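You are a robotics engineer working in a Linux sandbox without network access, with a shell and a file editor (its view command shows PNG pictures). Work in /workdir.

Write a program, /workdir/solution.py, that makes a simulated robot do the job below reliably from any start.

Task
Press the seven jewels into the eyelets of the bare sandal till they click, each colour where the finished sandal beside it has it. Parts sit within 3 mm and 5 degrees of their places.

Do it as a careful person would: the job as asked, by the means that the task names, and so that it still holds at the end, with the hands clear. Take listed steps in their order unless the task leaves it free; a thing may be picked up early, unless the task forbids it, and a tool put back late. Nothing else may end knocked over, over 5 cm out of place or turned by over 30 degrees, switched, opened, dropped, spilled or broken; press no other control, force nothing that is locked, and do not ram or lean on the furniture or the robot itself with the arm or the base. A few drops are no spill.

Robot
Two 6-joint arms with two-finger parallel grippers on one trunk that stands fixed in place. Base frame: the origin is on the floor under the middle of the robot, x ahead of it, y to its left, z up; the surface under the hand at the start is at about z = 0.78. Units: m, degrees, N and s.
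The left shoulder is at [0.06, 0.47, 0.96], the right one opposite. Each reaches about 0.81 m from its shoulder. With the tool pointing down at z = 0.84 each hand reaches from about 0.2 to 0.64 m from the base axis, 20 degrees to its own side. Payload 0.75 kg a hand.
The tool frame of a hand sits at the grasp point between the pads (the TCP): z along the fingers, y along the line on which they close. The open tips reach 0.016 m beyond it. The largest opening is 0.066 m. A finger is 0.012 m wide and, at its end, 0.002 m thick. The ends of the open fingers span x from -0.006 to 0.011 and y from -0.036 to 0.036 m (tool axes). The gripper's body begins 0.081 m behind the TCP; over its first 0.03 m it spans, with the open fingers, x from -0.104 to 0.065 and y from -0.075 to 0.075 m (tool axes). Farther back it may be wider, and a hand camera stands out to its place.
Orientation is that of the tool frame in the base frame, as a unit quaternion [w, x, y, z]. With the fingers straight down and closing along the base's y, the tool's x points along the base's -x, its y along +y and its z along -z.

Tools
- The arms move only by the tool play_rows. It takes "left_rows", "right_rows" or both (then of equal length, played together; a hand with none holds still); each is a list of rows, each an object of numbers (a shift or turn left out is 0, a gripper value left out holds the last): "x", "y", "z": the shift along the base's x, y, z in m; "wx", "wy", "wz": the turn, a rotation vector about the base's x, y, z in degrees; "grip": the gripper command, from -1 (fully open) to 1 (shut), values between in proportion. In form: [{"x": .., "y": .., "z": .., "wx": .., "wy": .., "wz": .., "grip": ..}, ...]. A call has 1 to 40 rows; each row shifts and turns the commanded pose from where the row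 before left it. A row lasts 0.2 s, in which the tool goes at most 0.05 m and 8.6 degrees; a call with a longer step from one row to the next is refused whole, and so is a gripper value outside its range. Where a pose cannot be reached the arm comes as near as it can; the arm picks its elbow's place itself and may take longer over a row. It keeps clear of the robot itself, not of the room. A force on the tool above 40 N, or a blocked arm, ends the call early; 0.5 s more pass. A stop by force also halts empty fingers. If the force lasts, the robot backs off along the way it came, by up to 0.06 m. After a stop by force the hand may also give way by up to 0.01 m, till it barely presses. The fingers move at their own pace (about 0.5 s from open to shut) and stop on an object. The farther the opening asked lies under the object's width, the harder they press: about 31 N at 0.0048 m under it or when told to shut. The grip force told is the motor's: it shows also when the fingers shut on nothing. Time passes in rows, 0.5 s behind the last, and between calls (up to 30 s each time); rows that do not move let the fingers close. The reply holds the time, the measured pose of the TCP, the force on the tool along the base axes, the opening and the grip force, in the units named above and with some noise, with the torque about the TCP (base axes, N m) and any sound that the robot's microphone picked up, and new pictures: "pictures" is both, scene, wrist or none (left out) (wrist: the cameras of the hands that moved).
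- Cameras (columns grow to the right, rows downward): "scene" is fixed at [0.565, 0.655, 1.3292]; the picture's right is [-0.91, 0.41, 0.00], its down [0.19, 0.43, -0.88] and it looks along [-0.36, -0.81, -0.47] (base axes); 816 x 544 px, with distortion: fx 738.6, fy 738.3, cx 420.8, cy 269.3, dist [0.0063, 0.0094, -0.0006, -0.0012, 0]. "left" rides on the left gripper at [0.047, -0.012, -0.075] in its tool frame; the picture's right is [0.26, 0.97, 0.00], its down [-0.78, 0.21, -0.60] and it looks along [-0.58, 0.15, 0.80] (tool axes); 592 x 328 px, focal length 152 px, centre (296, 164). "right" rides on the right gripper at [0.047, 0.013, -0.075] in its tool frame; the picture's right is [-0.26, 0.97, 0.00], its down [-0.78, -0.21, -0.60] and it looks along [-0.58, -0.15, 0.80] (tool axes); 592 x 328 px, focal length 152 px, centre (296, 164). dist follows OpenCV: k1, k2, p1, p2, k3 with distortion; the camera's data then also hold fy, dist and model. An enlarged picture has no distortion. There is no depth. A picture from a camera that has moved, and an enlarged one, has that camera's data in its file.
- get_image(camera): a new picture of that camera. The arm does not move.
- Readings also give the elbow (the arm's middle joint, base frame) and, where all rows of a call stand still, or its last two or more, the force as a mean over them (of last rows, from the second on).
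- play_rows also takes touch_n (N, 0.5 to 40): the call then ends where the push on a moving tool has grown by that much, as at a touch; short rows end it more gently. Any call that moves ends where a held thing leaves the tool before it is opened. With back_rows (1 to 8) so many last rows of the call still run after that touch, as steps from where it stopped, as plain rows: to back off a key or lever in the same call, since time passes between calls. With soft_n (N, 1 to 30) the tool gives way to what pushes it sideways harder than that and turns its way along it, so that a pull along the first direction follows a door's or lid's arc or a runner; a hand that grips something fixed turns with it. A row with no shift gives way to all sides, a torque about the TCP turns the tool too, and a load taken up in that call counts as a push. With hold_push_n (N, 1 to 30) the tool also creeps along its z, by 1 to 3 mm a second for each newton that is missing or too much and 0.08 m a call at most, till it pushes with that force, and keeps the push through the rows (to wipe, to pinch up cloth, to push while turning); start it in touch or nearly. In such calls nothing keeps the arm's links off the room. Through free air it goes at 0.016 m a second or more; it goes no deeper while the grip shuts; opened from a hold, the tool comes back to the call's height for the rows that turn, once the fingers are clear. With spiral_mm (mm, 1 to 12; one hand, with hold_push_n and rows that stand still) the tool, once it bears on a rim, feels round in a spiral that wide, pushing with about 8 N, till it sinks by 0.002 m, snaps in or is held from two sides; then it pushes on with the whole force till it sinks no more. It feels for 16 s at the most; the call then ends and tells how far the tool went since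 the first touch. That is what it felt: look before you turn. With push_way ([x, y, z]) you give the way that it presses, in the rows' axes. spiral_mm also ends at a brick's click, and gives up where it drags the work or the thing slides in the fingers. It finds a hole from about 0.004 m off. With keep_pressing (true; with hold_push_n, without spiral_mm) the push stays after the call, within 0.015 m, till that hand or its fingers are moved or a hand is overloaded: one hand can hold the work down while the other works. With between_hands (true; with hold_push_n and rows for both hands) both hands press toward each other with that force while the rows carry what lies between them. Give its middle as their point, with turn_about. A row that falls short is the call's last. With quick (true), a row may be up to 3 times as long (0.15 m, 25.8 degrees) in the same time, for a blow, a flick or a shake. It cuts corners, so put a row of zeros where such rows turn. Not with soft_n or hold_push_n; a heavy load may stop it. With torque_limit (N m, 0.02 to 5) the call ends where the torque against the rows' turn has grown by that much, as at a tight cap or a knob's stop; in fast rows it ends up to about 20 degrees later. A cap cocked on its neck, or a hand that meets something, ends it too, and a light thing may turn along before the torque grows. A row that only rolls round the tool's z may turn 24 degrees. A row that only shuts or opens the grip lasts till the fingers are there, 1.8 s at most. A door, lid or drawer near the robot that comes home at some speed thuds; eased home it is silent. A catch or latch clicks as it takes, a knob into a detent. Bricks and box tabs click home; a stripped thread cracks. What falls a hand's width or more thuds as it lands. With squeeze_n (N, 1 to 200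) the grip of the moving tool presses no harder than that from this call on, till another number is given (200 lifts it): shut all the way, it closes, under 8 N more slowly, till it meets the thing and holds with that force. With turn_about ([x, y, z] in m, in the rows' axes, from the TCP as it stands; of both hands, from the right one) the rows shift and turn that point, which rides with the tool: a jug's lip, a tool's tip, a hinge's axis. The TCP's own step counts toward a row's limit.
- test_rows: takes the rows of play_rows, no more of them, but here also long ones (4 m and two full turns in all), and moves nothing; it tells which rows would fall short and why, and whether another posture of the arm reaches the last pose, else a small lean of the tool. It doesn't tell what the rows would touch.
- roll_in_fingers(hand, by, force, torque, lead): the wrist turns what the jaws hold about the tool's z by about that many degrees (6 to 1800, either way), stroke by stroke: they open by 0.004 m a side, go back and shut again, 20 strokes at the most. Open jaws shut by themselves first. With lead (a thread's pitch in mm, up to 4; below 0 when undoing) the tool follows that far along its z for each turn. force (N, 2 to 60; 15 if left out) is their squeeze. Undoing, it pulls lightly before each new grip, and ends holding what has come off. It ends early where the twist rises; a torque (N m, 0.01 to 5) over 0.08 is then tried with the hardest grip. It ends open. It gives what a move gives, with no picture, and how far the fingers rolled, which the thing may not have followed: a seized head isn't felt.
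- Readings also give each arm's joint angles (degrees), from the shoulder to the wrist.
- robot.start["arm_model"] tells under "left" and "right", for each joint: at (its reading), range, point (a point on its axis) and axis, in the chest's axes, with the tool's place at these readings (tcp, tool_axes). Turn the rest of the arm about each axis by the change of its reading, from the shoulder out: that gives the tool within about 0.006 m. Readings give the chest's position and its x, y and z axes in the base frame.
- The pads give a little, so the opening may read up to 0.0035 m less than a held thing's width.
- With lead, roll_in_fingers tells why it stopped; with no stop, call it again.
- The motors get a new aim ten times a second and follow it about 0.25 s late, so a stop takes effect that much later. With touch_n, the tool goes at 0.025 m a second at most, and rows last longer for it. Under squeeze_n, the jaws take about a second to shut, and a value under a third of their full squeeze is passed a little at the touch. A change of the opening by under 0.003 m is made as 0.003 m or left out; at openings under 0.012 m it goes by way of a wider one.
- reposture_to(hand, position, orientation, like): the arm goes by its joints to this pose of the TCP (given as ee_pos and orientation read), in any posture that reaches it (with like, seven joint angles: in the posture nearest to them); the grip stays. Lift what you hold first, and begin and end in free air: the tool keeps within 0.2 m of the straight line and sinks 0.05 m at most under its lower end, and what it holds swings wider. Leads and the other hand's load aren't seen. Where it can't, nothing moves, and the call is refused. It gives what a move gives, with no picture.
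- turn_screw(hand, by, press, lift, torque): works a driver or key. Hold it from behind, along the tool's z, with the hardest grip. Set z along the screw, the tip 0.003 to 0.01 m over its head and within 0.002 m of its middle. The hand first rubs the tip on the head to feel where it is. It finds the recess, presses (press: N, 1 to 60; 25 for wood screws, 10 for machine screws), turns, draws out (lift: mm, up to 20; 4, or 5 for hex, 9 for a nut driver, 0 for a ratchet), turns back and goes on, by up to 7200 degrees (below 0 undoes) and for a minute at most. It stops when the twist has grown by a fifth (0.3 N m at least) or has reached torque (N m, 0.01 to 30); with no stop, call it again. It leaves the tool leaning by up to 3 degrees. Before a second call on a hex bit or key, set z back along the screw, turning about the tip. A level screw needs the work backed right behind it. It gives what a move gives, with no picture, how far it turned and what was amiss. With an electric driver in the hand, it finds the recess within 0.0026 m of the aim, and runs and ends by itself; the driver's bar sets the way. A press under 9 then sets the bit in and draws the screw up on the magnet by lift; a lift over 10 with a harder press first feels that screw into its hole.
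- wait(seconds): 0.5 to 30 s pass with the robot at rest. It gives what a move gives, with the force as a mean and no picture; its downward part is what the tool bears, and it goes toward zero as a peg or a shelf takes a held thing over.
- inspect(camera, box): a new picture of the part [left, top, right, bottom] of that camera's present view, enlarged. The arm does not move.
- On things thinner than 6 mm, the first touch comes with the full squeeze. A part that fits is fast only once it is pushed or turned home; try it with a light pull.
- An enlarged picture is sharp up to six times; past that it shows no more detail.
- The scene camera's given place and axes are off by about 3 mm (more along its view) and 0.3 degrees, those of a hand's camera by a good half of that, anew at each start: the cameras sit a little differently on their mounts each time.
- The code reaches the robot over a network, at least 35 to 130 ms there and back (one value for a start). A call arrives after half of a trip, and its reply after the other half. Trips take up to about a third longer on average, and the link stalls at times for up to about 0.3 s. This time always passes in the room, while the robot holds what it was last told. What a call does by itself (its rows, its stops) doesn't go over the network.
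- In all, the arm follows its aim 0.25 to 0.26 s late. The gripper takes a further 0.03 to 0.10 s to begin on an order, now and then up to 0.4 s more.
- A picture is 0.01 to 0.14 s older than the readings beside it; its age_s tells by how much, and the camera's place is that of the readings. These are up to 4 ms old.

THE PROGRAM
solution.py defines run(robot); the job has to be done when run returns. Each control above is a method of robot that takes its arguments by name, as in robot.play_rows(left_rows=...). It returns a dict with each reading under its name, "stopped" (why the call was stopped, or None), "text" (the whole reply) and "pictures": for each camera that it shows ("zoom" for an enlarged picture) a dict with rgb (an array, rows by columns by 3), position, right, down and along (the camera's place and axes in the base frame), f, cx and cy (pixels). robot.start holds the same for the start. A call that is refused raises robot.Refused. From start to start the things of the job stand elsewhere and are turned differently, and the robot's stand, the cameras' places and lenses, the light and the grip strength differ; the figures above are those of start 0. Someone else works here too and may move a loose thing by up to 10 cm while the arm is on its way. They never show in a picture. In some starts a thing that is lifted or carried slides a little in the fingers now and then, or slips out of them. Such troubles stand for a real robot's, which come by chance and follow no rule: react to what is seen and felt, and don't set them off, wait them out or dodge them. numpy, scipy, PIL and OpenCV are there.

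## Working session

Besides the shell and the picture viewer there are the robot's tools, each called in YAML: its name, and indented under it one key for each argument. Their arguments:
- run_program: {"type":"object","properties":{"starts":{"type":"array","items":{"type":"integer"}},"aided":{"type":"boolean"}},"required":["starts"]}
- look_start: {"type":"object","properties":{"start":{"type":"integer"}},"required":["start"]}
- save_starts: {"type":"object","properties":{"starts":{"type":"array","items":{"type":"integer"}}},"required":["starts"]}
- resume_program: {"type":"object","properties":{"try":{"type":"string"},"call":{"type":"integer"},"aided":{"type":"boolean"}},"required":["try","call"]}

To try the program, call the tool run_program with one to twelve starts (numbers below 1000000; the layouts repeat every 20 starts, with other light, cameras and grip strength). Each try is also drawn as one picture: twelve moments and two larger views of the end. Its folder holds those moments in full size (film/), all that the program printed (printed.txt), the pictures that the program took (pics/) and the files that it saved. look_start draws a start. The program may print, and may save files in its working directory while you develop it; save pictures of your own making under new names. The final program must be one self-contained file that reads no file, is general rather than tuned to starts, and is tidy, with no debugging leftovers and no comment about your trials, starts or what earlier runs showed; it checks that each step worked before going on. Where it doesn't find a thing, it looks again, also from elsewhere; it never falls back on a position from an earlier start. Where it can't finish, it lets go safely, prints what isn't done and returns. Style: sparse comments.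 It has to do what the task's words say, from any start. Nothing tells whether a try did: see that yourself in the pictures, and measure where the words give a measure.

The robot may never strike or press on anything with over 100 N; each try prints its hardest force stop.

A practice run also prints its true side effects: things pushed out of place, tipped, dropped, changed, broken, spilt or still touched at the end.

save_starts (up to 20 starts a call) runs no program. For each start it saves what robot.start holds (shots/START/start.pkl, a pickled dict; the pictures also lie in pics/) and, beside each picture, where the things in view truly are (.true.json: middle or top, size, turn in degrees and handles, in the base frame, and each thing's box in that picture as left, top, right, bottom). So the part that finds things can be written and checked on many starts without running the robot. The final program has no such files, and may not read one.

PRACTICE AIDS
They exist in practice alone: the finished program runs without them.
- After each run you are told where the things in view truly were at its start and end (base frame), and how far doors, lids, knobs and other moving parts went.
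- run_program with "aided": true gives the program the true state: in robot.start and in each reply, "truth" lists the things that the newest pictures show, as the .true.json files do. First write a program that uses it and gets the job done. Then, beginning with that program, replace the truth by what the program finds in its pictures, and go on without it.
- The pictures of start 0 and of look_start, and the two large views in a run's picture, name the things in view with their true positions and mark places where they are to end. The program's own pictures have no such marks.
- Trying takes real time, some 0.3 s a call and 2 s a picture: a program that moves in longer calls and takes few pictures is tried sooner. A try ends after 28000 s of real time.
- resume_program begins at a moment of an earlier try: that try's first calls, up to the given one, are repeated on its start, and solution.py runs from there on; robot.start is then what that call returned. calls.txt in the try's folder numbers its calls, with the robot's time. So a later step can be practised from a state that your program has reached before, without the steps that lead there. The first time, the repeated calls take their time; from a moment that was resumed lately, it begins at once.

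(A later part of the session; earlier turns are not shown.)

```bash
cd /workdir && cat src/f_hand.py src/g_plan.py
```

```text
# ---------------------------------------------------------------- hands

TIP = 15.5 * MM
PAD = 3.5 * MM
WAY_IN = np.array([0.15, 0, 1])
BODY = MM * np.array([(x, s * y, z) for s in (-1, 1) for x, y, z in
                      ((-104, 30, -81), (-104, 30, -120), (65, 35, -72), (-30, 75, -81), (30, 75, -81))])
PIN, CUP = "pin", "cup"
GRIP_WIDTH = {PIN: (1.8 * MM, 5.8 * MM), CUP: (12 * MM, 17 * MM)}
GOOD_FIT = 0.52


def finger_corners(opening, sign, back):
    """Corners of a finger's cross-section that far behind its tip, in the tool's frame."""
    inner, outer = sign * opening / 2, sign * (opening / 2 + 1.5 * MM + 0.415 * back)
    near, far = 9.6 * MM + 0.206 * back, -0.6 * MM - 0.116 * back
    return np.array([(far, inner, TIP - back), (near, inner, TIP - back), (near, outer, TIP - back), (far, outer, TIP - back)])


def finger_parts(opening, eye):
    parts = []
    for sign in (-1, 1):
        tip, root = finger_corners(opening, sign, 0), finger_corners(opening, sign, 0.022)
        parts.append(joined([line(tip[2], root[2], 25), line(tip[0], tip[1], 14), line(tip[0], root[0], 20)]))
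    return parts


@functools.lru_cache(maxsize=None)
def finger_points(opening):
    """Points that the fingertips pass on their way in, and points of the fingers higher up."""
    def section(back):
        corners = np.array([finger_corners(opening, sign, back) for sign in (-1, 1)])
        return np.vstack([*corners, *(corners + np.roll(corners, 1, axis=1)) / 2])

    return (np.vstack([section(0) - back * MM * WAY_IN for back in (0, 3, 6, 10, 16)]),
            np.vstack([section(back * MM) for back in (3, 6, 10, 15, 22, 32, 45)]))


class Grasp:
    """Where a jewel is to sit in the tool's frame. At pitch 0 the fingers come along its axis from the stone's side."""

    def __init__(self, part, pitch, opening, shift=(0, 0, 0)):
        self.part, self.pitch, self.opening = part, pitch, opening
        R = about(LEFT, 180 - pitch)
        if part == PIN:
            place = np.array([4.5 * MM, 0, TIP - 5.2 * MM])
            place += R[:, 2] * (3 * MM - cup_gap(Pose(R, place)))
        else:
            place = np.array([PAD, 0, TIP - 1.5 * MM - 3 * MM * abs(R[0, 2])])
        self.local = Pose(R, place + shift)

    def tool(self, jewel, R, back=0.0):
        """The tool's pose nearest to the orientation R, that far short of the grasp."""
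        R = turn_onto(R @ self.local.z, jewel.z) @ R
        return Pose(R, jewel.p - R @ (self.local.p + back * WAY_IN))

    def misfit(self, local, grounded):
        """Fingers that stand on the ground are as deep as they can be, so a little more depth is not missed."""
        miss = local.p - self.local.p
        miss[2] -= grounded * np.clip(miss[2], 0, 1.5 * MM)
        along, leeway = miss @ self.local.z, (1.8 if self.part == PIN else 1.3) * MM
        return max(abs(along) / leeway, norm(miss - along * self.local.z) / 2.2e-3, angle(local.z, self.local.z) / 8)


def cup_gap(local):
    """Distance from fingers that close round the pin to the underside of the cup."""
    corners = np.vstack([finger_corners(0, 1, back)[:2] for back in (0, 0.013)])
    return ((local.p - corners) @ local.z).min() - HALF_CUP


class Hand(Arm):
    """An arm with its fingers and its camera."""

    def __init__(self, robot, side, sounds):
        super().__init__(robot, side, sounds)
        picture = robot.start["pictures"][side]
        self.given = self.pose.inv() * pose_of_picture(picture)
        self.mount = self.given
        self.wide = View(picture["rgb"], picture["f"], (picture["cx"], picture["cy"]), self.given)
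        self.rest = Pose(DOWN, (0.33, np.copysign(0.33, self.chain.shoulder[1]), TABLE + 0.2))
        self.held = None

    def look(self, place, radius):
        """A picture that shows a ball of this radius round place as large as it can."""
        wide, local = self.wide, self.pose.inv()(place)
        R = frame_along(local - wide.pose.p)
        uv = wide.project(local + circle(0, radius, 12)[0] @ R.T)
        half = np.clip((np.ptp(uv, axis=0) / wide.size).max(), 1 / 6, 0.99) * wide.size / 2
        middle = np.clip((uv.min(0) + uv.max(0)) / 2, half, wide.size - half)
        reply = self.robot.inspect(camera=self.side, box=[int(round(b)) for b in np.r_[middle - half, middle + half]])
        self.hear(reply)
        picture = reply["pictures"]["zoom"]
        tool = pose_of_picture(picture) * self.given.inv()
        view = View(picture["rgb"], picture["f"], (picture["cx"], picture["cy"]), tool * self.mount)
        view.tool = tool
        for sign in (-1, 1):
            view.hide(tool(np.vstack([finger_corners(self.width + MM, sign, back) for back in (0, 0.065)])))
        return view

    def calibrate(self):
        """Finds where the camera sits relative to the open fingertips."""
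        self.open_to(FULL_OPENING)
        for step in ((0, 0, 0), (0.06, 0, 0), (-0.03, 0, 0.05), (-0.08, 0, 0)):
            self.move(self.rest.shifted(step))
            view = self.look(self.pose([PAD, 0, TIP - 0.006]), 0.026)
            view.hidden[:] = 0
            spread = np.array([0.004] * 3 + [1e-4] * 3)
            fingers, fit = fit_parts(view, functools.partial(finger_parts, FULL_OPENING), view.tool, 0.005, spread)
            if fit > 0.55:
                self.mount = fingers.inv() * view.pose
                return

    def open_to(self, opening):
        self.held = None
        self.play([], grip=1 - 2 * opening / FULL_OPENING, rest=2, squeeze_n=200)

    def holds(self, part):
        return self.held is not None and GRIP_WIDTH[part][0] < self.width < GRIP_WIDTH[part][1]

    def over(self, place, distance, slant=0.13):
        """The most upright pose from which the camera sees place ahead of the fingers."""
        local = np.array([self.given.p[0] - slant * (distance - self.given.p[2]), 0, distance])
        across = cross(place - self.chain.shoulder, UP)
        poses = [Pose(R, place - R @ local) for R in (about(across, tilt) @ DOWN for tilt in range(0, 60, 8))]
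        costs = [0.4 * self.strain(pose) + angle(pose.z, -UP) for pose in poses]
        if min(costs) == np.inf:
            raise Failed(f"the {self.side} hand does not reach there")
        return poses[int(np.argmin(costs))]

    def see(self, place, within, axis=None, cone=35):
        """The jewel near place; looks a second time, more widely, before it gives up."""
        for within, axis in ((within, axis), (max(1.5 * within, 0.015), None)):
            view = self.look(place, within + 0.014)
            jewel = find_jewel(view, place, within, axis, cone)
            if jewel and jewel.score > GOOD_FIT:
                jewel.local = view.tool.inv() * jewel.pose
                return jewel
        raise Failed("the jewel is not where it was")

    def see_held(self):
        guess = self.pose * self.held
        jewel = self.see(guess.p, 0.006, guess.z)
        self.held = jewel.local
        return jewel

    def take(self, jewel, grasp, R):
        """Closes in on the jewel, picture by picture, and grips it."""
        planned = jewel.z
        self.open_to(grasp.opening)
        for back, within in ((0.04, 0.018), (0.018, 0.008), (0.006, 0.005)):
            self.move(grasp.tool(jewel, R, back), pace=max(back, 0.012))
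            jewel = self.see(jewel.p, within, jewel.z).pose
            if angle(jewel.z, planned) > 25:
                raise Failed("the jewel lies otherwise than it seemed")
        for leeway in (1.0, 1.0, 1.1, 1.2, 1.3, 1.5):
            goal = grasp.tool(jewel, R)
            self.move(goal, pace=0.008)
            blocked = self.force[2] > 9 or (goal.p - self.pose.p) @ goal.z > 4.5 * MM
            found = self.see(jewel.p, 0.005, jewel.z)
            jewel = found.pose
            if grasp.misfit(found.local, blocked) < leeway:
                break
            if blocked:
                raise Failed("something is in the fingers' way")
        else:
            raise Failed("the fingers do not get round the jewel")
        self.held = self.snug_up(found, grasp).local if grasp.part == PIN else found.local
        for squeeze in (6, 200):
            self.play([], grip=1, rest=4, squeeze_n=squeeze)
            if not self.holds(grasp.part):
                self.open_to(grasp.opening)
                raise Failed("the fingers did not close on the jewel")

    def snug_up(self, found, grasp):
        """With the fingers nearly shut round the pin, moves them up to the cup, so that they get all of the pin."""
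        self.play([], grip=1 - 2 * 8 * MM / FULL_OPENING, rest=3, squeeze_n=6)
        for _ in range(4):
            gap = cup_gap(found.local)
            if gap < 1.9 * MM:
                break
            miss = (found.local.p - grasp.local.p) * [1, 0, 1]
            miss += found.local.z * (gap - 0.9 * MM - miss @ found.local.z)
            self.shift(self.pose.R @ miss, pace=0.004)
            found = self.see(found.pose.p, 0.005, found.pose.z)
        return found


# ---------------------------------------------------------------- planning

def awkwardness(tool, jewel, straps):
    """Cost of a tool's pose at a jewel by its lean and by how near its body comes to things."""
    tilt, skew = angle(tool.z, -UP), abs(90 - angle(tool.R[:, 1], UP))
    body = tool(BODY)
    room = body[:, 2].min() - max(jewel.p[2], TABLE + 0.012)
    for strap in straps:
        near = np.linalg.norm((body - strap.p)[:, :2], axis=1) < 0.1
        room = min([room, *(body[near, 2] - strap.p[2] - 0.02)])
    if tilt > 46 or skew > 32 or room < 0.012:
        return np.inf
    return 0.8 * tilt + skew + max(0.0, 0.035 - room) / MM


def cheapest(hand, options):
    """Of options (cost, tool pose, ...), the best once the arm's strain is counted in."""
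    best = (np.inf,)
    for cost, tool, *more in sorted(options, key=lambda option: option[0]):
        if cost >= best[0]:
            break
        cost += hand.strain(tool)
        if cost < best[0]:
            best = (cost, tool, *more)
    return best


def tightness(tool, opening, blocks):
    """Cost of how near the fingers come to the blocks."""
    tips, higher = (min([np.inf] + [block.clearance(tool(points)).min() for block in blocks]) / MM
                    for points in finger_points(opening))
    return 10 * max(0, 3 - tips) + 8 * max(0, 1 - higher) + 60 * (tips < 0.5 or higher < -1.5)


def variants(part):
    """Cost, opening, and shifts across and along the jewel, for the plain grasp and for those in tight places."""
    if part == PIN:
        return [(0, 15, 0, 0), (4, 11, 0, 0), (8, 11, 1.5, 0), (8, 11, -1.5, 0)]
    return [(0, 24, 0, 0)] + [(5 + 2 * abs(along), 21.5, 0, along) for along in (0, 3, -3)]


def plan_grasp(hand, jewel, parts, blocks, straps, tried):
    """Cost, tool pose and grasp. The pin lets the other hand take the cup; the cup only serves to lay the jewel anew."""
    options = []
    frame = frame_along(jewel.z, UP)
    blocks = [block for block in blocks if block.beside(jewel.p) < 0.06]
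    pitches = {PIN: range(88, 181, 7), CUP: range(-132, 133, 6)}
    for part, spin in itertools.product(parts, range(0, 360, 10)):
        for pitch in pitches[part]:
            R = frame @ about(UP, spin) @ about(LEFT, pitch - 180)
            if R[2, 2] > -0.68 or abs(R[2, 1]) > 0.54:
                continue
            if part == PIN:
                cost = 0.6 * abs(pitch - 102) + 0.6 * max(0, 102 - pitch)
            else:
                cost = 70 + 3 * max(0, abs(abs(pitch) - 90) - 42) + 5 * (pitch < 0)
            cost += sum(25 * (part == used) * (1 + (angle(R[:, 0], x) < 40)) for used, x in tried)
            for extra, opening, across, along in variants(part):
                shift = MM * (across * LEFT + along * jewel.z @ R)
                plain = Grasp(part, pitch, opening * MM, shift)
                tips = plain.tool(jewel, R)(finger_points(plain.opening)[0])
                lift = max(0.0, lowest(jewel) + 0.8 * MM - tips[:, 2].min())
                grasp = Grasp(part, pitch, plain.opening, shift - lift * R[2])
                tool = grasp.tool(jewel, R)
                tight = tightness(tool, grasp.opening, blocks)
                if lift < 3.5 * MM:
                    options.append((cost + extra + tight + 4 * lift / MM + awkwardness(tool, jewel, straps), tool, grasp))
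                if tight == 0:
                    break
    return cheapest(hand, options)


def plan_laying(hand, spot, straps):
    """Cost and tool pose for laying the held jewel on its side, as flat as the hand's body allows."""
    held = Pose(frame_along(hand.held.z, LEFT) @ about(UP, 90), hand.held.p)
    outward = unit((spot - hand.chain.shoulder) * [1, 1, 0])
    options = []
    for yaw, tilt, spin in itertools.product(range(0, 360, 20), range(0, 181, 5), (0, 180)):
        jewel = Pose(about(UP, yaw) @ about(LEFT, tilt) @ about(UP, spin), spot)
        tool = jewel * held.inv()
        if tool.z[2] < -0.68:
            options.append((awkwardness(tool, jewel, straps) + 2 * abs(tilt - 90) + 4 * max(0, 78 - tilt) - 25 * tool.z @ outward, tool))
    return cheapest(hand, options)


def free_spot(views, hands, straps):
    """A place for a jewel with nothing round it, well on the table and within the hands' reach."""
    pixel, size = 2.5 * MM, (72, 240)
    corner = np.array([straps[0].p[0] - 0.04, -0.45])
    x, y = corner[:, None, None] + pixel * (np.mgrid[:size[1], :size[0]][::-1] + 0.5)
    costs = []
    for view in views:
        rgb, hidden = view.plan(TABLE + 0.006, corner, pixel / 2, (2 * size[0], 2 * size[1]))
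        edges = np.where(hidden, 1, np.max(edge_sectors(rgb, hidden), axis=0)).astype(np.float32)
        edges = cv2.resize(edges ** 2, size, interpolation=cv2.INTER_AREA)
        costs.append(cv2.GaussianBlur(edges, (0, 0), 0.022 / pixel))
    cost = np.min(costs, axis=0) + 1.5 * np.maximum(0, straps[0].p[0] + 0.04 - x)
    for hand in hands:
        far = np.hypot(x - hand.chain.shoulder[0], y - hand.chain.shoulder[1])
        cost += 0.3 * np.maximum(0, far - 0.48) + 3 * np.maximum(0, far - 0.62)
    for strap in straps:
        cost += np.hypot(x - strap.p[0], y - strap.p[1]) < 0.15
    best = np.unravel_index(cost.argmin(), cost.shape)
    return np.array([x[best], y[best], TABLE + 0.008])


def chroma(tone):
    light = np.log(np.asarray(tone) + 15)
    return light - light.mean()
```

```bash
cd /workdir && cat src/h_job.py src/z_run.py; cat build.py
```

```text
# ---------------------------------------------------------------- the job

PATIENCE, MOST_PRESSINGS = 40, 2


class Job:
    """The right hand lifts a jewel by its pin; the left takes it over by the cup and presses it in."""

    def __init__(self, robot):
        self.robot = robot
        self.sounds = []
        self.left, self.right = Hand(robot, "left", self.sounds), Hand(robot, "right", self.sounds)
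        self.strap = self.sample = self.board = self.tones = None
        self.filled, self.clicked = list(NONE_SET), list(NONE_SET)
        self.pressings, self.miscoloured = [0] * len(EYELETS), []
        self.fast = self.fumbles = 0
        self.reviewed, self.in_doubt = False, False
        self.views, self.misses = [], []

    @property
    def straps(self):
        return [self.strap, self.sample]

    # ------------------------------------------------------------ sandals

    def strap_view(self, strap, radius):
        view = self.left.look(strap.p, radius)
        if self.left.held is not None:
            cup = np.vstack([circle((0, 0, z), 8 * MM, 12)[0] for z in (-HALF_CUP, TOP)])
            view.plain = copy.copy(view)
            view.hidden = view.hidden.copy()
            view.hide((view.tool * self.left.held)(cup))
        return view

    def seek_strap(self, filled, near):
        """Looks from one place after another for a strap that has just these places filled."""
        hand = self.left
        height = 0.24 if hand.held is None else 0.13
        steps = [(0, 0), (0.09, 0), (0, -0.12), (0, 0.12), (-0.07, 0), (0.09, -0.12), (0.09, 0.12), (0, 0.24), (0, -0.24)]
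        for step in steps:
            place = np.r_[near[:2] + step, TABLE + STRAP_HEIGHT]
            with contextlib.suppress(Failed):
                hand.travel(hand.over(place, height))
                wide = hand.look(place, 0.13)
                for guess in strap_guesses(wide, place, 0.2):
                    strap = self.confirm_strap(wide, guess, filled)
                    if strap:
                        return strap
        raise NotFound("a sandal is not to be found")

    def confirm_strap(self, wide, guess, filled):
        toe = toe_ahead(wide, guess)
        if abs(toe) < 0.2:
            return None
        guess = guess * Pose(about(UP, 180 * (toe < 0)))
        view = self.strap_view(guess, 0.06)
        strap, fit = fit_strap(view, guess, filled, 0.012, 0.07)
        if fit < 0.52 or not view.sees(view.project(strap(EYELETS))).all() or angle(strap.z, UP) > 14:
            return None
        if self.tones is not None and norm((strap.p - self.sample.p)[:2]) < 0.05:
            return None
        unlike = sum(bare == full for bare, full in zip(bare_eyelets(view, strap), filled))
        return strap if unlike <= 1 else None

    def study_sandals(self):
        self.strap = self.seek_strap(NONE_SET, np.array([0.4, 0.17]))
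        self.sample = self.seek_strap(ALL_SET, self.strap.p + 0.08 * AHEAD)
        self.tones = stone_tones(self.left.look(self.sample.p, 0.05), self.sample)
        self.board = level(self.sample) * SAMPLE_ON_BOARD.inv()
        self.left.travel(self.left.rest)

    def track_strap(self, within):
        """Measures the strap anew, and with it the jewel in the hand."""
        hand = self.left
        view = self.strap_view(self.strap, 0.04 + within / 2)
        strap, fit = fit_strap(view, self.strap, self.filled, within, 0.05 if within > 0.01 else 0.025)
        if within < 0.01:
            fit = support(view, lambda eye: joined(strap_parts(self.filled, eye)), strap, least=0.15)
        if fit < 0.5 or angle(strap.z, UP) > 14:
            return False
        self.strap = strap
        if hand.held is not None:
            jewel = Jewel(view.plain, view.tool * hand.held, 0.002, 0.1)
            if jewel.score > 0.65:
                hand.held = view.tool.inv() * jewel.pose
            else:
                hand.see_held()
        return True

    # ------------------------------------------------------------ loose jewels

    def seek_jewels(self):
        """Yields the loose jewels in sight, for one place to look from after another."""
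        rack = self.board(RACK.pose.p)[:2]
        places = [np.array([x, y]) for x in (0.34, 0.48, 0.6) for y in np.arange(-0.5, 0.55, 0.17)]
        places.sort(key=lambda place: norm(place - rack))
        self.views = []
        for place in [rack + (0, -0.02), rack + (0.08, -0.05), rack + (0.03, 0.06)] + places:
            place = np.r_[place, TABLE + 0.015]
            hand, other = (self.right, self.left) if place[1] < 0.06 else (self.left, self.right)
            try:
                self.withdraw(other)
                hand.open_to(FULL_OPENING)
                hand.travel(hand.over(place, 0.25))
            except Failed:
                continue
            view = hand.look(place, 0.11)
            self.views.append(view)
            self.track_board(view)
            jewels = []
            for spot in jewel_spots(view, place, 0.22, 12):
                if all(norm(spot[:2] - jewel.p[:2]) > 0.017 for jewel in jewels):
                    jewel = find_jewel(view, spot, 0.012)
                    if jewel and jewel.score > 0.48 and self.is_loose(view, jewel):
                        jewels.append(Pose(jewel.pose.R, view.on_level(view.project(jewel.pose.p), TABLE + 0.018)))
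            yield view, jewels

    def is_loose(self, view, jewel):
        uv = view.project(jewel.pose.p)
        above = view.on_level(uv, TABLE + STRAP_HEIGHT)
        on_strap, on_sample = (norm((above - strap.p)[:2]) < 0.062 for strap in self.straps)
        toppled = angle(jewel.pose.z, UP) > 50 and jewel.score > 0.68
        return view.sees(uv, 6) and not on_sample and (toppled or not on_strap)

    def sandals(self):
        """The sandals' frames as the right hand finds them, by way of the board."""
        sample = self.board * SAMPLE_ON_BOARD
        return [sample * level(self.sample).inv() * level(self.strap), sample]

    def track_board(self, view):
        board, fit = fit_board(view, level(self.board), 0.11, 10)
        if fit > 0.62:
            self.board = board

    def plan(self, hand, jewel, eye, neighbours):
        blocks = [block.placed(self.board) for block in (TABLE_TOP, BOARD, RACK)]
        blocks += [block.placed(strap) for block in SANDAL for strap in self.sandals()]
        blocks = blocks_round(jewel, eye, blocks)
        blocks += [Block(Pose(p=jewel.p + d + 0.008 * UP), (0.011, 0.011), 0.011) for d in neighbours]
        tried = [(part, x) for place, part, x in self.misses if norm((place - jewel.p)[:2]) < 0.025]
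        return plan_grasp(hand, jewel, (PIN, CUP) if hand is self.right else (CUP,), blocks, self.straps, tried)

    def fetch(self):
        """Takes up the easiest jewel; first those close to the sandal, as a knock on it loosens the set ones."""
        for view, jewels in self.seek_jewels():
            choices = []
            for jewel in jewels:
                neighbours = [other.p - jewel.p for other in jewels if 0 < norm(other.p - jewel.p) < 0.06]
                failures = sum(norm((place - jewel.p)[:2]) < 0.025 for place, _, _ in self.misses)
                urgent = failures < 3 and min(block.placed(self.sandals()[0]).beside(jewel.p) for block in SANDAL) < 0.035
                for hand in (self.right, self.left):
                    cost = self.plan(hand, jewel, view.pose.p, neighbours)[0] + 40 * failures + 60 * (hand is self.left)
                    cost -= 300 * urgent
                    if cost < np.inf and failures < 6:
                        choices.append((cost, hand, jewel, neighbours))
                        if cost < 130:
                            break
            if choices:
                return self.pick(*min(choices, key=lambda choice: choice[0])[1:])
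        self.in_doubt = True
        del self.misses[::2]
        raise NotFound("no more jewels are to be found")

    def pick(self, hand, jewel, neighbours):
        self.withdraw(self.left if hand is self.right else self.right)
        self.misses.append([jewel.p, None, UP])
        hand.open_to(FULL_OPENING)
        hand.travel(hand.over(jewel.p, 0.11, 0.36))
        found = hand.see(jewel.p, 0.028)
        jewel = found.pose
        if jewel.p[2] > TABLE + 0.055 and angle(jewel.z, UP) < 25:
            raise Failed("that jewel is already set")
        self.track_board(hand.look(jewel.p, 0.1))
        cost, *plan = self.plan(hand, jewel, found.eye, neighbours)
        if cost == np.inf:
            raise Failed("the jewel is out of reach")
        tool, grasp = plan
        self.misses[-1][1:] = grasp.part, tool.R[:, 0]
        hand.move(grasp.tool(jewel, tool.R, 0.09))
        hand.take(jewel, grasp, tool.R)
        hand.shift(0.012 * UP, pace=0.006)
        hand.shift(0.015 * UP)
        if not hand.holds(grasp.part):
            raise Failed("the jewel slipped out")
        self.misses.pop()
        self.fumbles = 0

    def lay(self, hand):
        """Lays the held jewel on its side where the right hand can take it by the pin."""
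        with contextlib.suppress(Failed):
            hand.see_held()
        spot = free_spot(self.views, {hand, self.right}, self.straps)
        cost, *plan = plan_laying(hand, spot, self.straps)
        if cost == np.inf:
            raise Failed("there is no way to lay the jewel down")
        self.withdraw(self.left if hand is self.right else self.right)
        hand.travel(plan[0].shifted(0.035 * UP))
        hand.touch_down(plan[0])
        hand.open_to(0.024)
        hand.play([], rest=3)
        hand.shift(0.02 * UP - 0.02 * hand.pose.z, pace=0.012)

    def hand_over(self):
        giver, taker = self.right, self.left
        self.fumbles += 1
        held = giver.see_held().local
        pitch = angle(held.z, -UP)
        lean = pitch / 2
        drop = 0.075 * np.sin(np.radians(lean)) - 0.094 * np.cos(np.radians(lean))
        place = np.array([np.clip(self.strap.p[0] + 0.05, 0.36, 0.48), np.clip(self.strap.p[1] - 0.16, -0.04, 0.03),
                          TABLE + 0.12 + max(drop, 0.0)])
        R = about(AHEAD, lean) @ about(UP, -90) @ DOWN
        R = turn_onto(R @ held.z, about(AHEAD, -lean) @ UP) @ R
        self.withdraw(taker)
        giver.travel(Pose(R, place - R @ held.p))
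        giver.see_held()
        jewel, R = giver.pose * giver.held, about(AHEAD, -lean) @ DOWN
        grasp = Grasp(CUP, 0, 28 * MM)
        taker.open_to(FULL_OPENING)
        taker.move(grasp.tool(jewel, R, 0.085).shifted(0.03 * R[:, 0]))
        jewel = taker.see(jewel.p, 0.035, jewel.z).pose
        taker.take(jewel, grasp, R)
        giver.open_to(0.016)
        giver.shift(-0.05 * giver.pose.z, pace=0.02)
        self.withdraw(giver)

    # ------------------------------------------------------------ setting

    def eyelets_like(self, tone):
        """The places where the sample has a stone of this tone, the likest first."""
        gaps = np.array([norm(chroma(tone) - chroma(other)) for other in self.tones])
        return [k for k in np.argsort(gaps) if norm(chroma(self.tones[k]) - chroma(self.tones[gaps.argmin()])) < 0.25]

    def above(self, k, local, height):
        """Tool pose that holds the local pose that high over its seat, the fingers closing along the sandal."""
        R = self.strap.R @ DOWN
        R = R if R[0, 0] < 0 else R @ about(UP, 180)
        R = turn_onto(R @ local.z, self.strap.z) @ R
        return Pose(R, self.strap(EYELETS[k] + SEAT + height * UP) - R @ local.p)

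    def offset(self, k, local):
        return self.strap.inv()(self.left.pose(local.p)) - EYELETS[k] - SEAT

    def come_over(self, k, local, height=0.06):
        hand = self.left
        self.withdraw(self.right)
        hand.travel(self.above(k, local, height))
        if not self.track_strap(0.025):
            self.strap = self.seek_strap(self.filled, self.strap.p)
            hand.travel(self.above(k, local, height))
            if not self.track_strap(0.025):
                raise Failed("the sandal is not where it was")

    def close_in(self, k, local, height, within):
        self.left.move(self.above(k, local, height), pace=0.015)
        if not self.track_strap(within):
            raise Failed("the sandal is not where it was")

    def set_jewel(self):
        hand = self.left
        jewel = hand.see_held()
        free = [] if jewel.tone is None else [k for k in self.eyelets_like(jewel.tone) if not self.filled[k]]
        if not free or angle(hand.held.z, -UP) > 20:
            self.in_doubt = not free
            return self.lay(hand)
        k = free[0]
        self.come_over(k, hand.held)
        self.close_in(k, hand.held, PIN_LENGTH + 0.018, 0.008)
        self.reviewed, self.in_doubt = False, True
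        for leeway in (0.7, 0.8, 0.9, 1.1, 1.3):
            self.close_in(k, hand.held, PIN_LENGTH + 0.004, 0.005)
            if norm(self.offset(k, hand.held)[:2]) < leeway * MM:
                break
        self.close_in(k, hand.held, 0.0, 0.008)
        if self.offset(k, hand.held)[2] > 4.5 * MM or norm(self.offset(k, hand.held)[:2]) > 2.5 * MM:
            raise Failed("the pin missed the eyelet")
        self.press(k, (13, 16))
        hand.open_to(0.025)
        self.filled[k], self.pressings[k] = True, 0
        self.lift_off(k)

    def press(self, k, forces):
        for force in forces:
            if "snap" not in self.sounds:
                self.left.push(force, -self.strap.z, 2.6)
        self.clicked[k] = "snap" in self.sounds

    def lift_off(self, k):
        self.left.shift(0.03 * self.strap.z, pace=0.015)
        self.in_doubt = not self.clicked[k]

    def count_clicks(self):
        """A pop does not tell which jewel came loose, so all are suspect till as many have clicked again."""
        self.fast = max(0, self.fast + self.sounds.count("snap") - self.sounds.count("pop"))
        if "pop" in self.sounds:
            self.reviewed, self.in_doubt = False, True
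        self.sounds.clear()
        if self.fast < sum(self.clicked):
            self.clicked, self.pressings = list(NONE_SET), [0] * len(EYELETS)
        elif self.fast == sum(self.filled) and not self.in_doubt:
            self.clicked = list(self.filled)

    def press_with_tips(self, k):
        hand = self.left
        local = Pose(DOWN, (PAD, 0, TIP + TOP))
        self.pressings[k] += 1
        self.reviewed, self.in_doubt = False, True
        hand.play([], grip=1, rest=3)
        self.come_over(k, local, 0.045)
        self.close_in(k, local, 0.015, 0.008)
        for _ in range(4):
            self.close_in(k, local, 0.005, 0.005)
            if norm(self.offset(k, local)[:2]) < 1.2 * MM:
                break
        hand.move(self.above(k, local, 0.001))
        self.press(k, (13, 18, 24)[:1 + self.pressings[k]])
        self.lift_off(k)

    def pull_out(self, k):
        hand = self.left
        grasp = Grasp(CUP, 0, 25 * MM)
        self.reviewed, self.in_doubt = False, True
        hand.open_to(FULL_OPENING)
        self.come_over(k, grasp.local)
        jewel = hand.see(self.strap(EYELETS[k] + SEAT), 0.006, self.strap.z).pose
        hand.take(jewel, grasp, hand.pose.R)
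        self.filled[k] = self.clicked[k] = False
        self.miscoloured = []
        hand.shift(0.02 * self.strap.z, pace=0.004)

    def review(self):
        """Looks which eyelets hold a jewel, and whether each stands upright and has the sample's colour."""
        hand = self.left
        hand.open_to(FULL_OPENING)
        self.come_over(0, Pose(DOWN, (0.03, 0, TIP)), 0.07)
        view = hand.look(self.strap.p, 0.05)
        for k, bare in enumerate(bare_eyelets(view, self.strap)):
            jewel = Jewel(view, self.strap * Pose(p=EYELETS[k] + SEAT), 0.002, 0.15)
            self.filled[k] = not bare and jewel.fit > 0.45 and angle(jewel.pose.z, self.strap.z) < 25
            self.clicked[k] = self.clicked[k] and self.filled[k]
        tones = stone_tones(view, self.strap)
        self.miscoloured = [k for k, tone in enumerate(tones) if self.filled[k] and k not in self.eyelets_like(tone)]
        if self.fast > sum(self.filled):
            self.fast = sum(self.clicked)
        self.reviewed, self.in_doubt = True, False

    # ------------------------------------------------------------ course of the work

    def withdraw(self, hand):
        if norm(hand.pose.p - hand.rest.p) > 0.03:
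            hand.travel(hand.rest)

    def back_off(self):
        """After a step that did not work: the hands go back the way they came, keeping what they hold."""
        for hand in (self.left, self.right):
            with contextlib.suppress(Failed, self.robot.Refused):
                if not (hand.holds(PIN) or hand.holds(CUP)):
                    hand.held = None
                if norm(hand.pose.p - hand.rest.p) > 0.03 and (hand.held is None or hand.pose.p[2] < TABLE + 0.1):
                    hand.shift(-0.04 * hand.pose.z, pace=0.015)

    def step(self):
        unfastened = [k for k in np.argsort(self.pressings, kind="stable") if self.filled[k] and not self.clicked[k]]
        for hand in (self.left, self.right):
            if not (hand.holds(PIN) or hand.holds(CUP)):
                hand.held = None
        if self.tones is None:
            self.study_sandals()
        elif self.left.holds(CUP):
            self.set_jewel()
        elif self.right.holds(PIN) and self.fumbles < 3:
            self.hand_over()
        elif self.right.held is not None:
            self.lay(self.right)
        elif self.in_doubt or (all(self.clicked) and not self.reviewed):
            self.review()
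        elif self.miscoloured:
            self.pull_out(self.miscoloured[0])
        elif not unfastened:
            self.fetch()
        elif self.pressings[unfastened[0]] < MOST_PRESSINGS:
            self.press_with_tips(unfastened[0])
        else:
            self.pull_out(unfastened[0])

    def work(self):
        for hand in (self.left, self.right):
            with contextlib.suppress(Failed):
                hand.calibrate()
        patience, best, trouble = PATIENCE, 0, "the steps do not lead on"
        while patience > 0 and not (all(self.clicked) and self.reviewed and not self.miscoloured):
            patience -= 1
            try:
                self.step()
            except (Failed, self.robot.Refused) as failure:
                trouble = failure
                patience -= 10 if isinstance(failure, NotFound) else 1
                self.back_off()
            self.count_clicks()
            if sum(self.clicked) > best:
                patience, best = PATIENCE, sum(self.clicked)
        self.finish(trouble)

    def finish(self, trouble):
        for hand in (self.left, self.right):
            with contextlib.suppress(Failed, self.robot.Refused):
                if hand.holds(PIN) or hand.holds(CUP):
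                    self.lay(hand)
            with contextlib.suppress(Failed, self.robot.Refused):
                self.withdraw(hand)
        open_places = [name for k, name in enumerate(PLACES) if not self.clicked[k] or k in self.miscoloured]
        if open_places:
            print(f"Not done: no jewel of the right colour has clicked in at {', '.join(open_places)}; {trouble}.")
        elif not self.reviewed:
            print(f"All seven jewels have clicked in, but the last look at them is not done; {trouble}.")
        else:
            print("All seven jewels have clicked in and match the sample.")


def run(robot):
    Job(robot).work()
import glob,sys
s=''.join(open(f).read() for f in sorted(glob.glob('/workdir/src/*.py')) if len(sys.argv)<2 or 'z_' not in f)
if len(sys.argv)>1: s+='\n\n'+open('/workdir/x/lib.py').read()+''.join('\n\n'+open(f).read() for f in sys.argv[1:])
compile(s,'solution','exec')
open('/workdir/solution.py','w').write(s)
```

```bash
cd /workdir && cat x/dbg.py ctx.py fv.py sm.py of.py mv.py
```

```text
import time,traceback,pickle,sys
_LOGF=[]
ROB=[None]
def P(*a):
    r=ROB[0]; _LOGF.append('%4d %6.1f '%(r.n,r.t)+' '.join(str(x) for x in a))
def wrap(obj,name,after=None,before=None):
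    f=getattr(obj,name) if not isinstance(obj,dict) else obj[name]
    def g(*a,**k):
        if before: before(*a,**k)
        try: r=f(*a,**k)
        except Failed as e:
            if name in('step',): P('FAILED',e)
            raise
        if after: after(r,*a,**k)
        return r
    if isinstance(obj,dict): obj[name]=g
    else: setattr(obj,name,g)
def mm(v): return np.round(np.asarray(v)*1e3,1)
G=globals(); SURVEY=[False]; KEEP=[]
def keep(kind,view,**k):
    KEEP.append(dict(kind=kind,n=_N[0],jpg=cv2.imencode('.jpg',np.asarray(view.raw,np.uint8),[1,96])[1],f=view.f,c=view.c,R=view.pose.R,p=view.pose.p,hidden=cv2.imencode('.png',view.hidden)[1],**k))
def _fj(J,view,place,within,axis=None,cone=180):
    if view.depth(place)>0.23:
        if J: P('    spot',mm(place),round(J.score,2),'tilt %.0f'%angle(J.pose.z,UP))
        return
    if J is None: P('  n%d no jewel'%_N[0]); note(view,[],'none'); return
    loc=view.tool.inv()*J.pose
    P('  n%d jewel s%.2f fit%.2f'%(_N[0],J.score,J.fit),'at',mm(J.pose.p),'tilt %.0f'%angle(J.pose.z,UP),'local',mm(loc.p),loc.z,'tone',None if J.tone is None else np.round(J.tone))
    keep('jewel',view,place=place,within=within,axis=axis,cone=cone,JR=J.pose.R,Jp=J.pose.p,score=J.score)
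    note(view,[(jewel_outline,J.pose)],'s%.2f'%J.score)
wrap(G,'find_jewel',_fj)
def _fs(r,view,guess,filled,within,lean):
    P('  n%d strap s%.2f'%(_N[0],r[1]),mm(r[0].p),np.degrees(turn_of(r[0].R)),''.join('x' if f else 'o' for f in filled))
    keep('strap',view,gR=guess.R,gp=guess.p,filled=list(filled),within=within,lean=lean,SR=r[0].R,Sp=r[0].p,score=r[1])
    note(view,[(lambda e:joined(strap_parts(filled,e)),r[0])],'strap %.2f'%r[1])
wrap(G,'fit_strap',_fs)
wrap(G,'fit_parts',lambda r,view,parts,guess,*a:P('  calib',round(r[1],2),mm((guess.inv()*r[0]).p)) if parts.func is finger_parts else None)
def _js(r,view,place,*a): P('  n%d survey'%_N[0],mm(place)); keep('survey',view,place=place); note(view,[(lambda e:circle(0,.012,20),Pose(np.eye(3),p)) for p in r],'survey')
wrap(G,'jewel_spots',_js)
def _sg(r,view,place,*a): P('  n%d guesses'%_N[0],mm(place),[(mm(g.p),round(toe_ahead(view,g),2)) for g in r]); keep('wide',view,place=place); note(view,[(lambda e:joined(strap_parts(NONE_SET,e)),g) for g in r],'wide')
wrap(G,'strap_guesses',_sg)
wrap(G,'bare_eyelets',lambda r,*a:P('  bare',''.join('o' if b else 'x' for b in r)))
def _fb(r,view,guess,*a):
    P('  n%d board s%.2f'%(_N[0],r[1]),mm(r[0].p),np.degrees(turn_of(r[0].R))); note(view,[(lambda e:BOARD_LINES,r[0])],'board %.2f'%r[1])
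wrap(G,'fit_board',_fb)
wrap(G,'cup_gap',lambda r,l:P('  gap %.1f'%(r*1e3)) if sys._getframe(2).f_code.co_name=='snug_up' else None)
wrap(G,'support',lambda r,*a,**k:P('  support %.2f'%r) if k else None)
def _pg(r,hand,jewel,parts,blocks,*a):
    if sys._getframe(3).f_code.co_name=='pick' and len(r)>1: P('  plan cost %.0f tight %.0f'%(r[0],tightness(r[1],r[2].opening,blocks)),'walls',[(round(float(b.beside(jewel.p))*1e3),round((b.pose.p[2]-jewel.p[2])*1e3)) for b in blocks if b.beside(jewel.p)<.03])
wrap(G,'plan_grasp',_pg)
_J0=Jewel.__init__
def _ji(s,*a,**k):
    _J0(s,*a,**k)
    if sys._getframe(1).f_code.co_name=='review': P('   seat fit %.2f tilt %.0f'%(s.fit,angle(s.pose.z,a[1].z)),mm(a[1].inv()(s.pose.p)))
Jewel.__init__=_ji
wrap(Job,'review',lambda r,s:P('  filled',''.join('C' if c else 'x' if f else 'o' for f,c in zip(s.filled,s.clicked))))
wrap(G,'stone_tones',lambda r,*a:P('  tones',np.round(r).astype(int).tolist()))
wrap(G,'free_spot',lambda r,*a:P('  spot',mm(r)))
wrap(G,'plan_laying',lambda r,h,*a:P('  laying cost %.0f'%r[0],*(['tooltilt %.0f jeweltilt %.0f'%(angle(r[1].z,-UP),angle((r[1]*h.held).z,UP))] if len(r)>1 else [])))
for n in('step','study_sandals','fetch','pick','lay','hand_over','set_jewel','press_with_tips','seek_strap','back_off','review','pull_out','finish'):
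    if hasattr(Job,n): wrap(Job,n,before=(lambda n:lambda *a:P(n.upper(),*[x.side for x in a if isinstance(x,Hand)]) if n!='step' else None)(n))
wrap(Job,'eyelets_like',lambda r,s,t:P('  eyelet',[int(k) for k in r],np.array([norm(chroma(t)-chroma(o)) for o in s.tones])))
wrap(Job,'close_in',lambda r,s,k,l,h,w:P('  offset h%.0f'%(h*1e3),mm(s.strap.inv()((s.left.pose*(s.left.held or l)).p)-EYELETS[k]-SEAT),'F',s.left.force,'held',s.left.held and mm(s.left.held.p)))
wrap(Hand,'take',before=lambda h,j,g,R:P(' take',h.side,g.part,g.pitch,'open %.0f'%(g.opening*1e3),'tilt %.0f'%angle(R[:,2],-UP),'want',mm(g.local.p),'q',np.round(np.degrees(h.chain.posture(g.tool(j,R)))) if h.chain.posture(g.tool(j,R)) is not None else None))
wrap(Grasp,'misfit',lambda r,*a:P('  misfit %.2f'%r,'blocked'*bool(a[2])))
wrap(Arm,'play',lambda r,h,poses,grip=None,rest=0,**o:P('  ',h.side,'grip',grip,o,'w %.1f'%(h.width*1e3),'F',h.force,mm(h.pose.p)) if grip==1 or 'hold_push_n' in o else None)
_mv=Arm.move
def _move(h,goal,*a,**k):
    q0,l0,sl,p0=h.q.copy(),h.lead.copy(),h.slack(),h.pose
    pl=h.play; got=[]
    h.play=lambda poses,**o:(got.append(poses),pl(poses,**o))[1]
    try: _mv(h,goal,*a,**k)
    finally: del h.play
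    KEEP.append(dict(kind='move',side=h.side,by=sys._getframe(2).f_code.co_name,q0=q0,l0=l0,slack=sl,q=h.q.copy(),aim=h.chain.inverse(got[0][-1],h.q)[0],goal=h.chain.inverse(goal,h.q)[0],miss=h.pose.to(goal),way=p0.to(goal),F=h.force,R=h.pose.R))
Arm.move=_move
wrap(Arm,'touch_down',lambda r,h,p:P('  touched',mm(h.pose.p-p.p),'F',h.force))
wrap(Arm,'move',lambda r,h,goal,*a,**k:P('  !! far off',h.side,mm(h.pose.to(goal)[:3]),'F',h.force) if norm(h.pose.to(goal)[:3])>0.012 else None)
class Spy:
    def __init__(s,robot): s._r=robot; s.n=0; s.t=0
    def __getattr__(s,name):
        f=getattr(s._r,name)
        if name in('start','Refused'): return f
        def g(**k):
            r=f(**k); s.n+=1; s.t=r.get('time',s.t)
            odd={a:b for a,b in r.items() if a=='heard' or 'reach' in a or (a=='stopped' and b)}
            if odd: P('  !!',name,odd)
            return r
        return g
def run(robot):
    robot=ROB[0]=Spy(robot); t=time.process_time(); job=Job(robot)
    try: job.work()
    except Exception: P(traceback.format_exc()); print(traceback.format_exc()[-600:])
    finally:
        open('log.txt','w').write('\n'.join(_LOGF)); pickle.dump(KEEP,open('keep.pkl','wb'))
        print('fails',sum('FAILED' in l for l in _LOGF),'clicked',sum(job.clicked),'filled',sum(job.filled),'cpu %.0f'%(time.process_time()-t))
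import sys,re
# ctx.py RUN PATTERN [nth] [lines before] : log context
L=[l for l in open(f'/workdir/runs/{sys.argv[1]}/log.txt').read().split('\n') if '    spot' not in l]
I=[i for i,l in enumerate(L) if re.search(sys.argv[2],l)]
nb=int(sys.argv[4]) if len(sys.argv)>4 else 8; na=int(sys.argv[5]) if len(sys.argv)>5 else 0
for n in (sys.argv[3].split(',') if len(sys.argv)>3 else ['0']):
    if int(n)>=len(I): continue
    i=I[int(n)]; print('--',sys.argv[1])
    for l in L[max(0,i-nb):i+1+na]: print(re.sub(r'\s+',' ',re.sub(r" tone .*|, 'push_way[^}]*| fit\d\.\d\d|jewel (?=s)",'',l[:4]+l[11:]))[:150])
exec(open('/workdir/dev.py').read())
import re
# fv.py RUN STEP MSG [per run] [skip] [back]: the last jewel picture(s) before such failures
run,step,msg=sys.argv[1:4]; per=int(sys.argv[4]) if len(sys.argv)>4 else 1; skip=int(sys.argv[5]) if len(sys.argv)>5 else 0; back=[int(b) for b in sys.argv[6].split(',')] if len(sys.argv)>6 else [1]
ims=[]
for d in sorted(glob.glob(f'/workdir/runs/{run}*'),key=lambda d:int(d.split('start')[1])):
    cur='';ns=[];got=[]
    for l in open(d+'/log.txt'):
        m=re.match(r'\s*\d+\s+[\d.]+ ([A-Z_]{3,})',l)
        if m and m[1] not in('FAILED','BACK_OFF','SEEK_STRAP'): cur=m[1]
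        if ' take ' in l: w=l.split(); cur=cur.split()[0]+' '+w[3][0]+':'+w[4]+' '+w[5]
        m=re.search(r' n(\d+) (jewel|strap|no jewel)',l)
        if m: ns.append(int(m[1]))
        if 'FAILED' in l and re.search(step,cur) and msg in l: got.append([ns[-b] for b in back])
    for g in got[skip:skip+per]:
        for n in g:
            im=cv2.imread(d+'/n%03d.jpg'%n)[:,96:496,::-1]; ims.append(label(im,'start'+d.split('start')[1]+' n%d'%n,320))
ims=ims[:15]; sheet(ims,min(5,len(ims)) if len(back)!=2 else 4,0.66); print(len(ims))
import sys,glob,re,collections
tot=collections.Counter(); steps=collections.Counter()
for d in sorted(glob.glob(f'/workdir/runs/{sys.argv[1]}_*'),key=lambda d:int(d.split('start')[1])):
    cur='';take='';s=d.split('start')[1]
    for l in open(d+'/log.txt'):
        m=re.match(r'\s*\d+\s+[\d.]+ ([A-Z_]{3,})',l)
        if m and m[1] not in('FAILED','BACK_OFF','SEEK_STRAP'): cur=m[1]; take=''; steps[cur]+=1
        if ' take ' in l: w=l.split(); take=w[3][0]+':'+w[4]+('' if cur!='PICK' else ('<70' if abs(int(w[5]))<70 else '>125' if abs(int(w[5]))>125 else '')); steps[cur+' '+take]+=1
        if 'FAILED' in l: tot[(cur+' '+take,re.sub(r'\(.*','',l.split('FAILED')[1].strip())[:40],s)]+=1
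K=collections.defaultdict(list)
for (a,b,s),n in tot.items(): K[(a,b)].append(f'{s}x{n}' if n>1 else s)
for k in sorted(K): print(k[0],'|',k[1],'|',' '.join(K[k]))
print(dict(steps))
import sys,glob,re,numpy as np
for d in sorted(glob.glob(f'/workdir/runs/{sys.argv[1]}_*'),key=lambda d:int(d.split('start')[1])):
    out=[];cur=[]
    for l in open(d+'/log.txt'):
        if 'SET_JEWEL' in l or 'PRESS_W' in l: cur=[]; out.append(cur)
        m=re.search(r'offset h(\d+) \[(.*?)\]',l)
        if m: v=np.array(m[2].split(),float); cur.append('%.1f,%.1f'%tuple(v[:2])+('/%.0f'%v[2] if int(m[1])<9 else ''))
        if "'snap'" in l: cur.append('S')
        if 'hold_push' in l and ' left ' in l: cur.append('p')
    print(d.split('start')[1],' | '.join(' '.join(c[-int(sys.argv[2]):]) for c in out if c))
exec(open('dev.py').read())
class Rb: pass
M=[]
for d in sorted(glob.glob(f'/workdir/runs/{sys.argv[1]}_*'),key=lambda d:int(d.split('start')[1])):
    s=int(d.split('start')[1]); r=Rb(); r.start=pickle.load(open(f'shots/{s%20}/start.pkl','rb')); A={a:Arm(r,a,[]) for a in('left','right')}
    for k in pickle.load(open(d+'/keep.pkl','rb')):
        if k['kind']!='move': continue
        pose,J=A[k['side']].chain.forward(k['q']); ch=A[k['side']].chain
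        wrist=J[:3]+np.cross(J[3:].T,-0.2*pose.z).T
        k['tau']=-(wrist.T@k['F'])[:3]; k['tau_tcp']=-(J[:3].T@k['F']); k['run']=s; k['J']=J; M.append(k)
pickle.dump(M,open('/tmp/mv.pkl','wb')); print(len(M))
```

```bash
cd /workdir && python3 sm.py 019; grep -n "take \|FAILED\|PICK\|LAY\|plan cost" runs/019_start17/log.txt | awk '{$1="";print}' | cut -c1-170 | tail -75
```

```text
FETCH  | no more jewels are to be found | 16 17
HAND_OVER  | the jewel is not where it was | 16x4
HAND_OVER  | the left arm was stopped  | 6 17
HAND_OVER  | the right arm was stopped  | 6
HAND_OVER l:cup | the right arm was stopped  | 15
LAY  | the right arm was stopped  | 3 9x2
PICK  | the jewel is not where it was | 16x3 17x6
PICK  | the jewel is out of reach | 17x5
PICK l:cup>125 | the jewel is not where it was | 16x6 17
PICK r:cup | something is in the fingers' way | 16x2 17x3
PICK r:cup | the fingers did not close on the jewel | 16
PICK r:cup | the right arm was stopped  | 3 8
PICK r:cup<70 | something is in the fingers' way | 5 8
PICK r:cup<70 | the fingers do not get round the jewel | 12
PICK r:cup>125 | the right arm was stopped  | 11
PICK r:pin | something is in the fingers' way | 3 5x2 8x2 16 17x7
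PICK r:pin | the fingers did not close on the jewel | 0 2 8 17
PICK r:pin | the jewel is not where it was | 0 5 11 12 17
PICK r:pin | the jewel lies otherwise than it seemed | 8
PICK r:pin | the right arm was stopped  | 5 16x2
PICK r:pin>125 | something is in the fingers' way | 11
PICK r:pin>125 | the jewel lies otherwise than it seemed | 11
SET_JEWEL  | the pin missed the eyelet | 2x2 6 8x3 9x2 11 12 15 16
SET_JEWEL  | the right arm was stopped  | 15x2
{'STUDY_SANDALS': 12, 'FETCH': 180, 'PICK': 178, 'PICK r:pin': 100, 'HAND_OVER': 88, 'HAND_OVER l:cup': 81, 'SET_JEWEL': 95, 'PICK r:cup': 22, 'LAY': 39, 'PICK r:cup<70': 24, 'REVIEW': 20, 'FINISH': 12, 'PICK r:pin>125': 10, 'PICK r:cup>125': 1, 'PRESS_WITH_TIPS': 11, 'PICK l:cup>125': 7}
 350 582.8 PICK right
 354 590.8 plan cost 29 tight 12 walls [(13, 13), (20, 8)]
 355 597.6 take right pin 102 open 11 tilt 11 want [17.5 -1.5 13.1] q [ 51. 33. 97. -14. 46. -108.]
 364 606.7 FAILED something is in the fingers' way
 369 618.0 PICK right
 373 626.0 plan cost 77 tight 10 walls [(13, 14), (20, 8)]
 374 633.0 take right pin 102 open 11 tilt 11 want [17.5 -1.5 13.1] q [ 51. 33. 97. -14. 46. -109.]
 383 641.7 FAILED something is in the fingers' way
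 388 653.1 PICK right
 392 662.2 plan cost 93 tight 6 walls [(7, 1)]
 393 667.2 take right cup -90 open 22 tilt 1 want [ 0.5 0. 11. ] q [ 56. 50. 61. 1. 68. 159.]
 406 683.1 LAY right
 420 708.2 PICK right
 424 717.0 plan cost 28 tight 0 walls []
 425 725.4 take right pin 102 open 15 tilt 18 want [17.3 0.2 14.1] q [ 29. 24. 115. 25. 31. 149.]
 448 754.1 take left cup 0 open 28 tilt 51 want [ 3.5 0. 14. ] q [ 44. 24. 107. 116. 17. -53.]
 493 814.1 PICK right
 497 822.8 plan cost 82 tight 14 walls [(13, 13), (20, 8)]
 498 829.5 take right pin 102 open 11 tilt 12 want [17.5 -1.5 13.1] q [ 51. 33. 97. -15. 46. -106.]
 507 838.6 FAILED something is in the fingers' way
 512 849.9 PICK right
 516 860.4 plan cost 62 tight 3 walls [(22, 13)]
 517 863.8 take right pin 102 open 11 tilt 6 want [17.5 0. 13.1] q [50. 36. 91. 2. 59. 13.]
 526 872.8 FAILED something is in the fingers' way
 531 880.9 PICK right
 535 891.8 plan cost 70 tight 0 walls [(22, 12)]
 536 895.2 take right cup 96 open 24 tilt 0 want [ 3.5 0. 11. ] q [ 51. 30. 101. 0. 49. 16.]
 545 904.1 FAILED something is in the fingers' way
 550 911.7 PICK right
 554 922.4 plan cost 126 tight 9 walls [(13, 14), (20, 8)]
 555 929.4 take right pin 102 open 11 tilt 12 want [17.5 -1.5 13.1] q [ 51. 33. 97. -15. 45. -108.]
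 577 966.3 take left cup 0 open 28 tilt 50 want [ 3.5 0. 14. ] q [ 41. 27. 107. 124. 28. -62.]
 621 1024.7 PICK right
 625 1033.6 plan cost 97 tight 22 walls [(8, 6)]
 626 1036.4 take right pin 88 open 11 tilt 0 want [19.8 1.5 9.8] q [46. 39. 81. 0. 60. 48.]
 641 1050.6 FAILED the jewel is not where it was
 646 1058.6 PICK right
 650 1065.7 plan cost 107 tight 0 walls [(22, 11)]
 651 1073.7 take right cup -90 open 24 tilt 7 want [ 3.5 0. 11. ] q [ 52. 26. 109. -3. 38. -161.]
 660 1082.7 FAILED something is in the fingers' way
 665 1095.2 PICK right
 669 1102.8 plan cost 110 tight 0 walls [(22, 13)]
 670 1106.3 take right pin 102 open 11 tilt 8 want [17.5 0. 13.1] q [50. 37. 90. 2. 61. 14.]
 679 1115.4 FAILED something is in the fingers' way
 684 1123.2 PICK right
 688 1129.9 plan cost 145 tight 0 walls [(22, 12)]
 689 1133.3 take right cup 96 open 24 tilt 0 want [ 3.5 0. 11. ] q [ 51. 31. 101. 0. 49. 15.]
 698 1142.3 FAILED something is in the fingers' way
 734 1212.5 PICK left
 738 1218.6 FAILED the jewel is out of reach
 774 1289.6 PICK right
 780 1302.1 FAILED the jewel is not where it was
 815 1370.3 PICK left
 819 1376.3 FAILED the jewel is out of reach
 855 1447.2 PICK left
 859 1453.5 plan cost 131 tight 0 walls []
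 860 1457.0 take left cup -132 open 24 tilt 27 want [ 3.5 0. 11.8] q [ 21. 30. 103. 35. 53. 37.]
 864 1460.0 FAILED the jewel is not where it was
 901 1536.7 PICK right
 907 1549.0 FAILED the jewel is not where it was
 942 1621.8 PICK right
 948 1634.0 FAILED the jewel is not where it was
 983 1703.7 PICK left
 987 1710.0 FAILED the jewel is out of reach
 1780.2 PICK left
 1786.4 FAILED the jewel is out of reach
 1856.6 PICK left
 1863.1 FAILED the jewel is out of reach
 1933.8 PICK right
 1946.1 FAILED the jewel is not where it was
 2016.8 PICK right
 2029.2 FAILED the jewel is not where it was
 2100.7 PICK right
 2112.9 FAILED the jewel is not where it was
 2269.8 FAILED no more jewels are to be found
```

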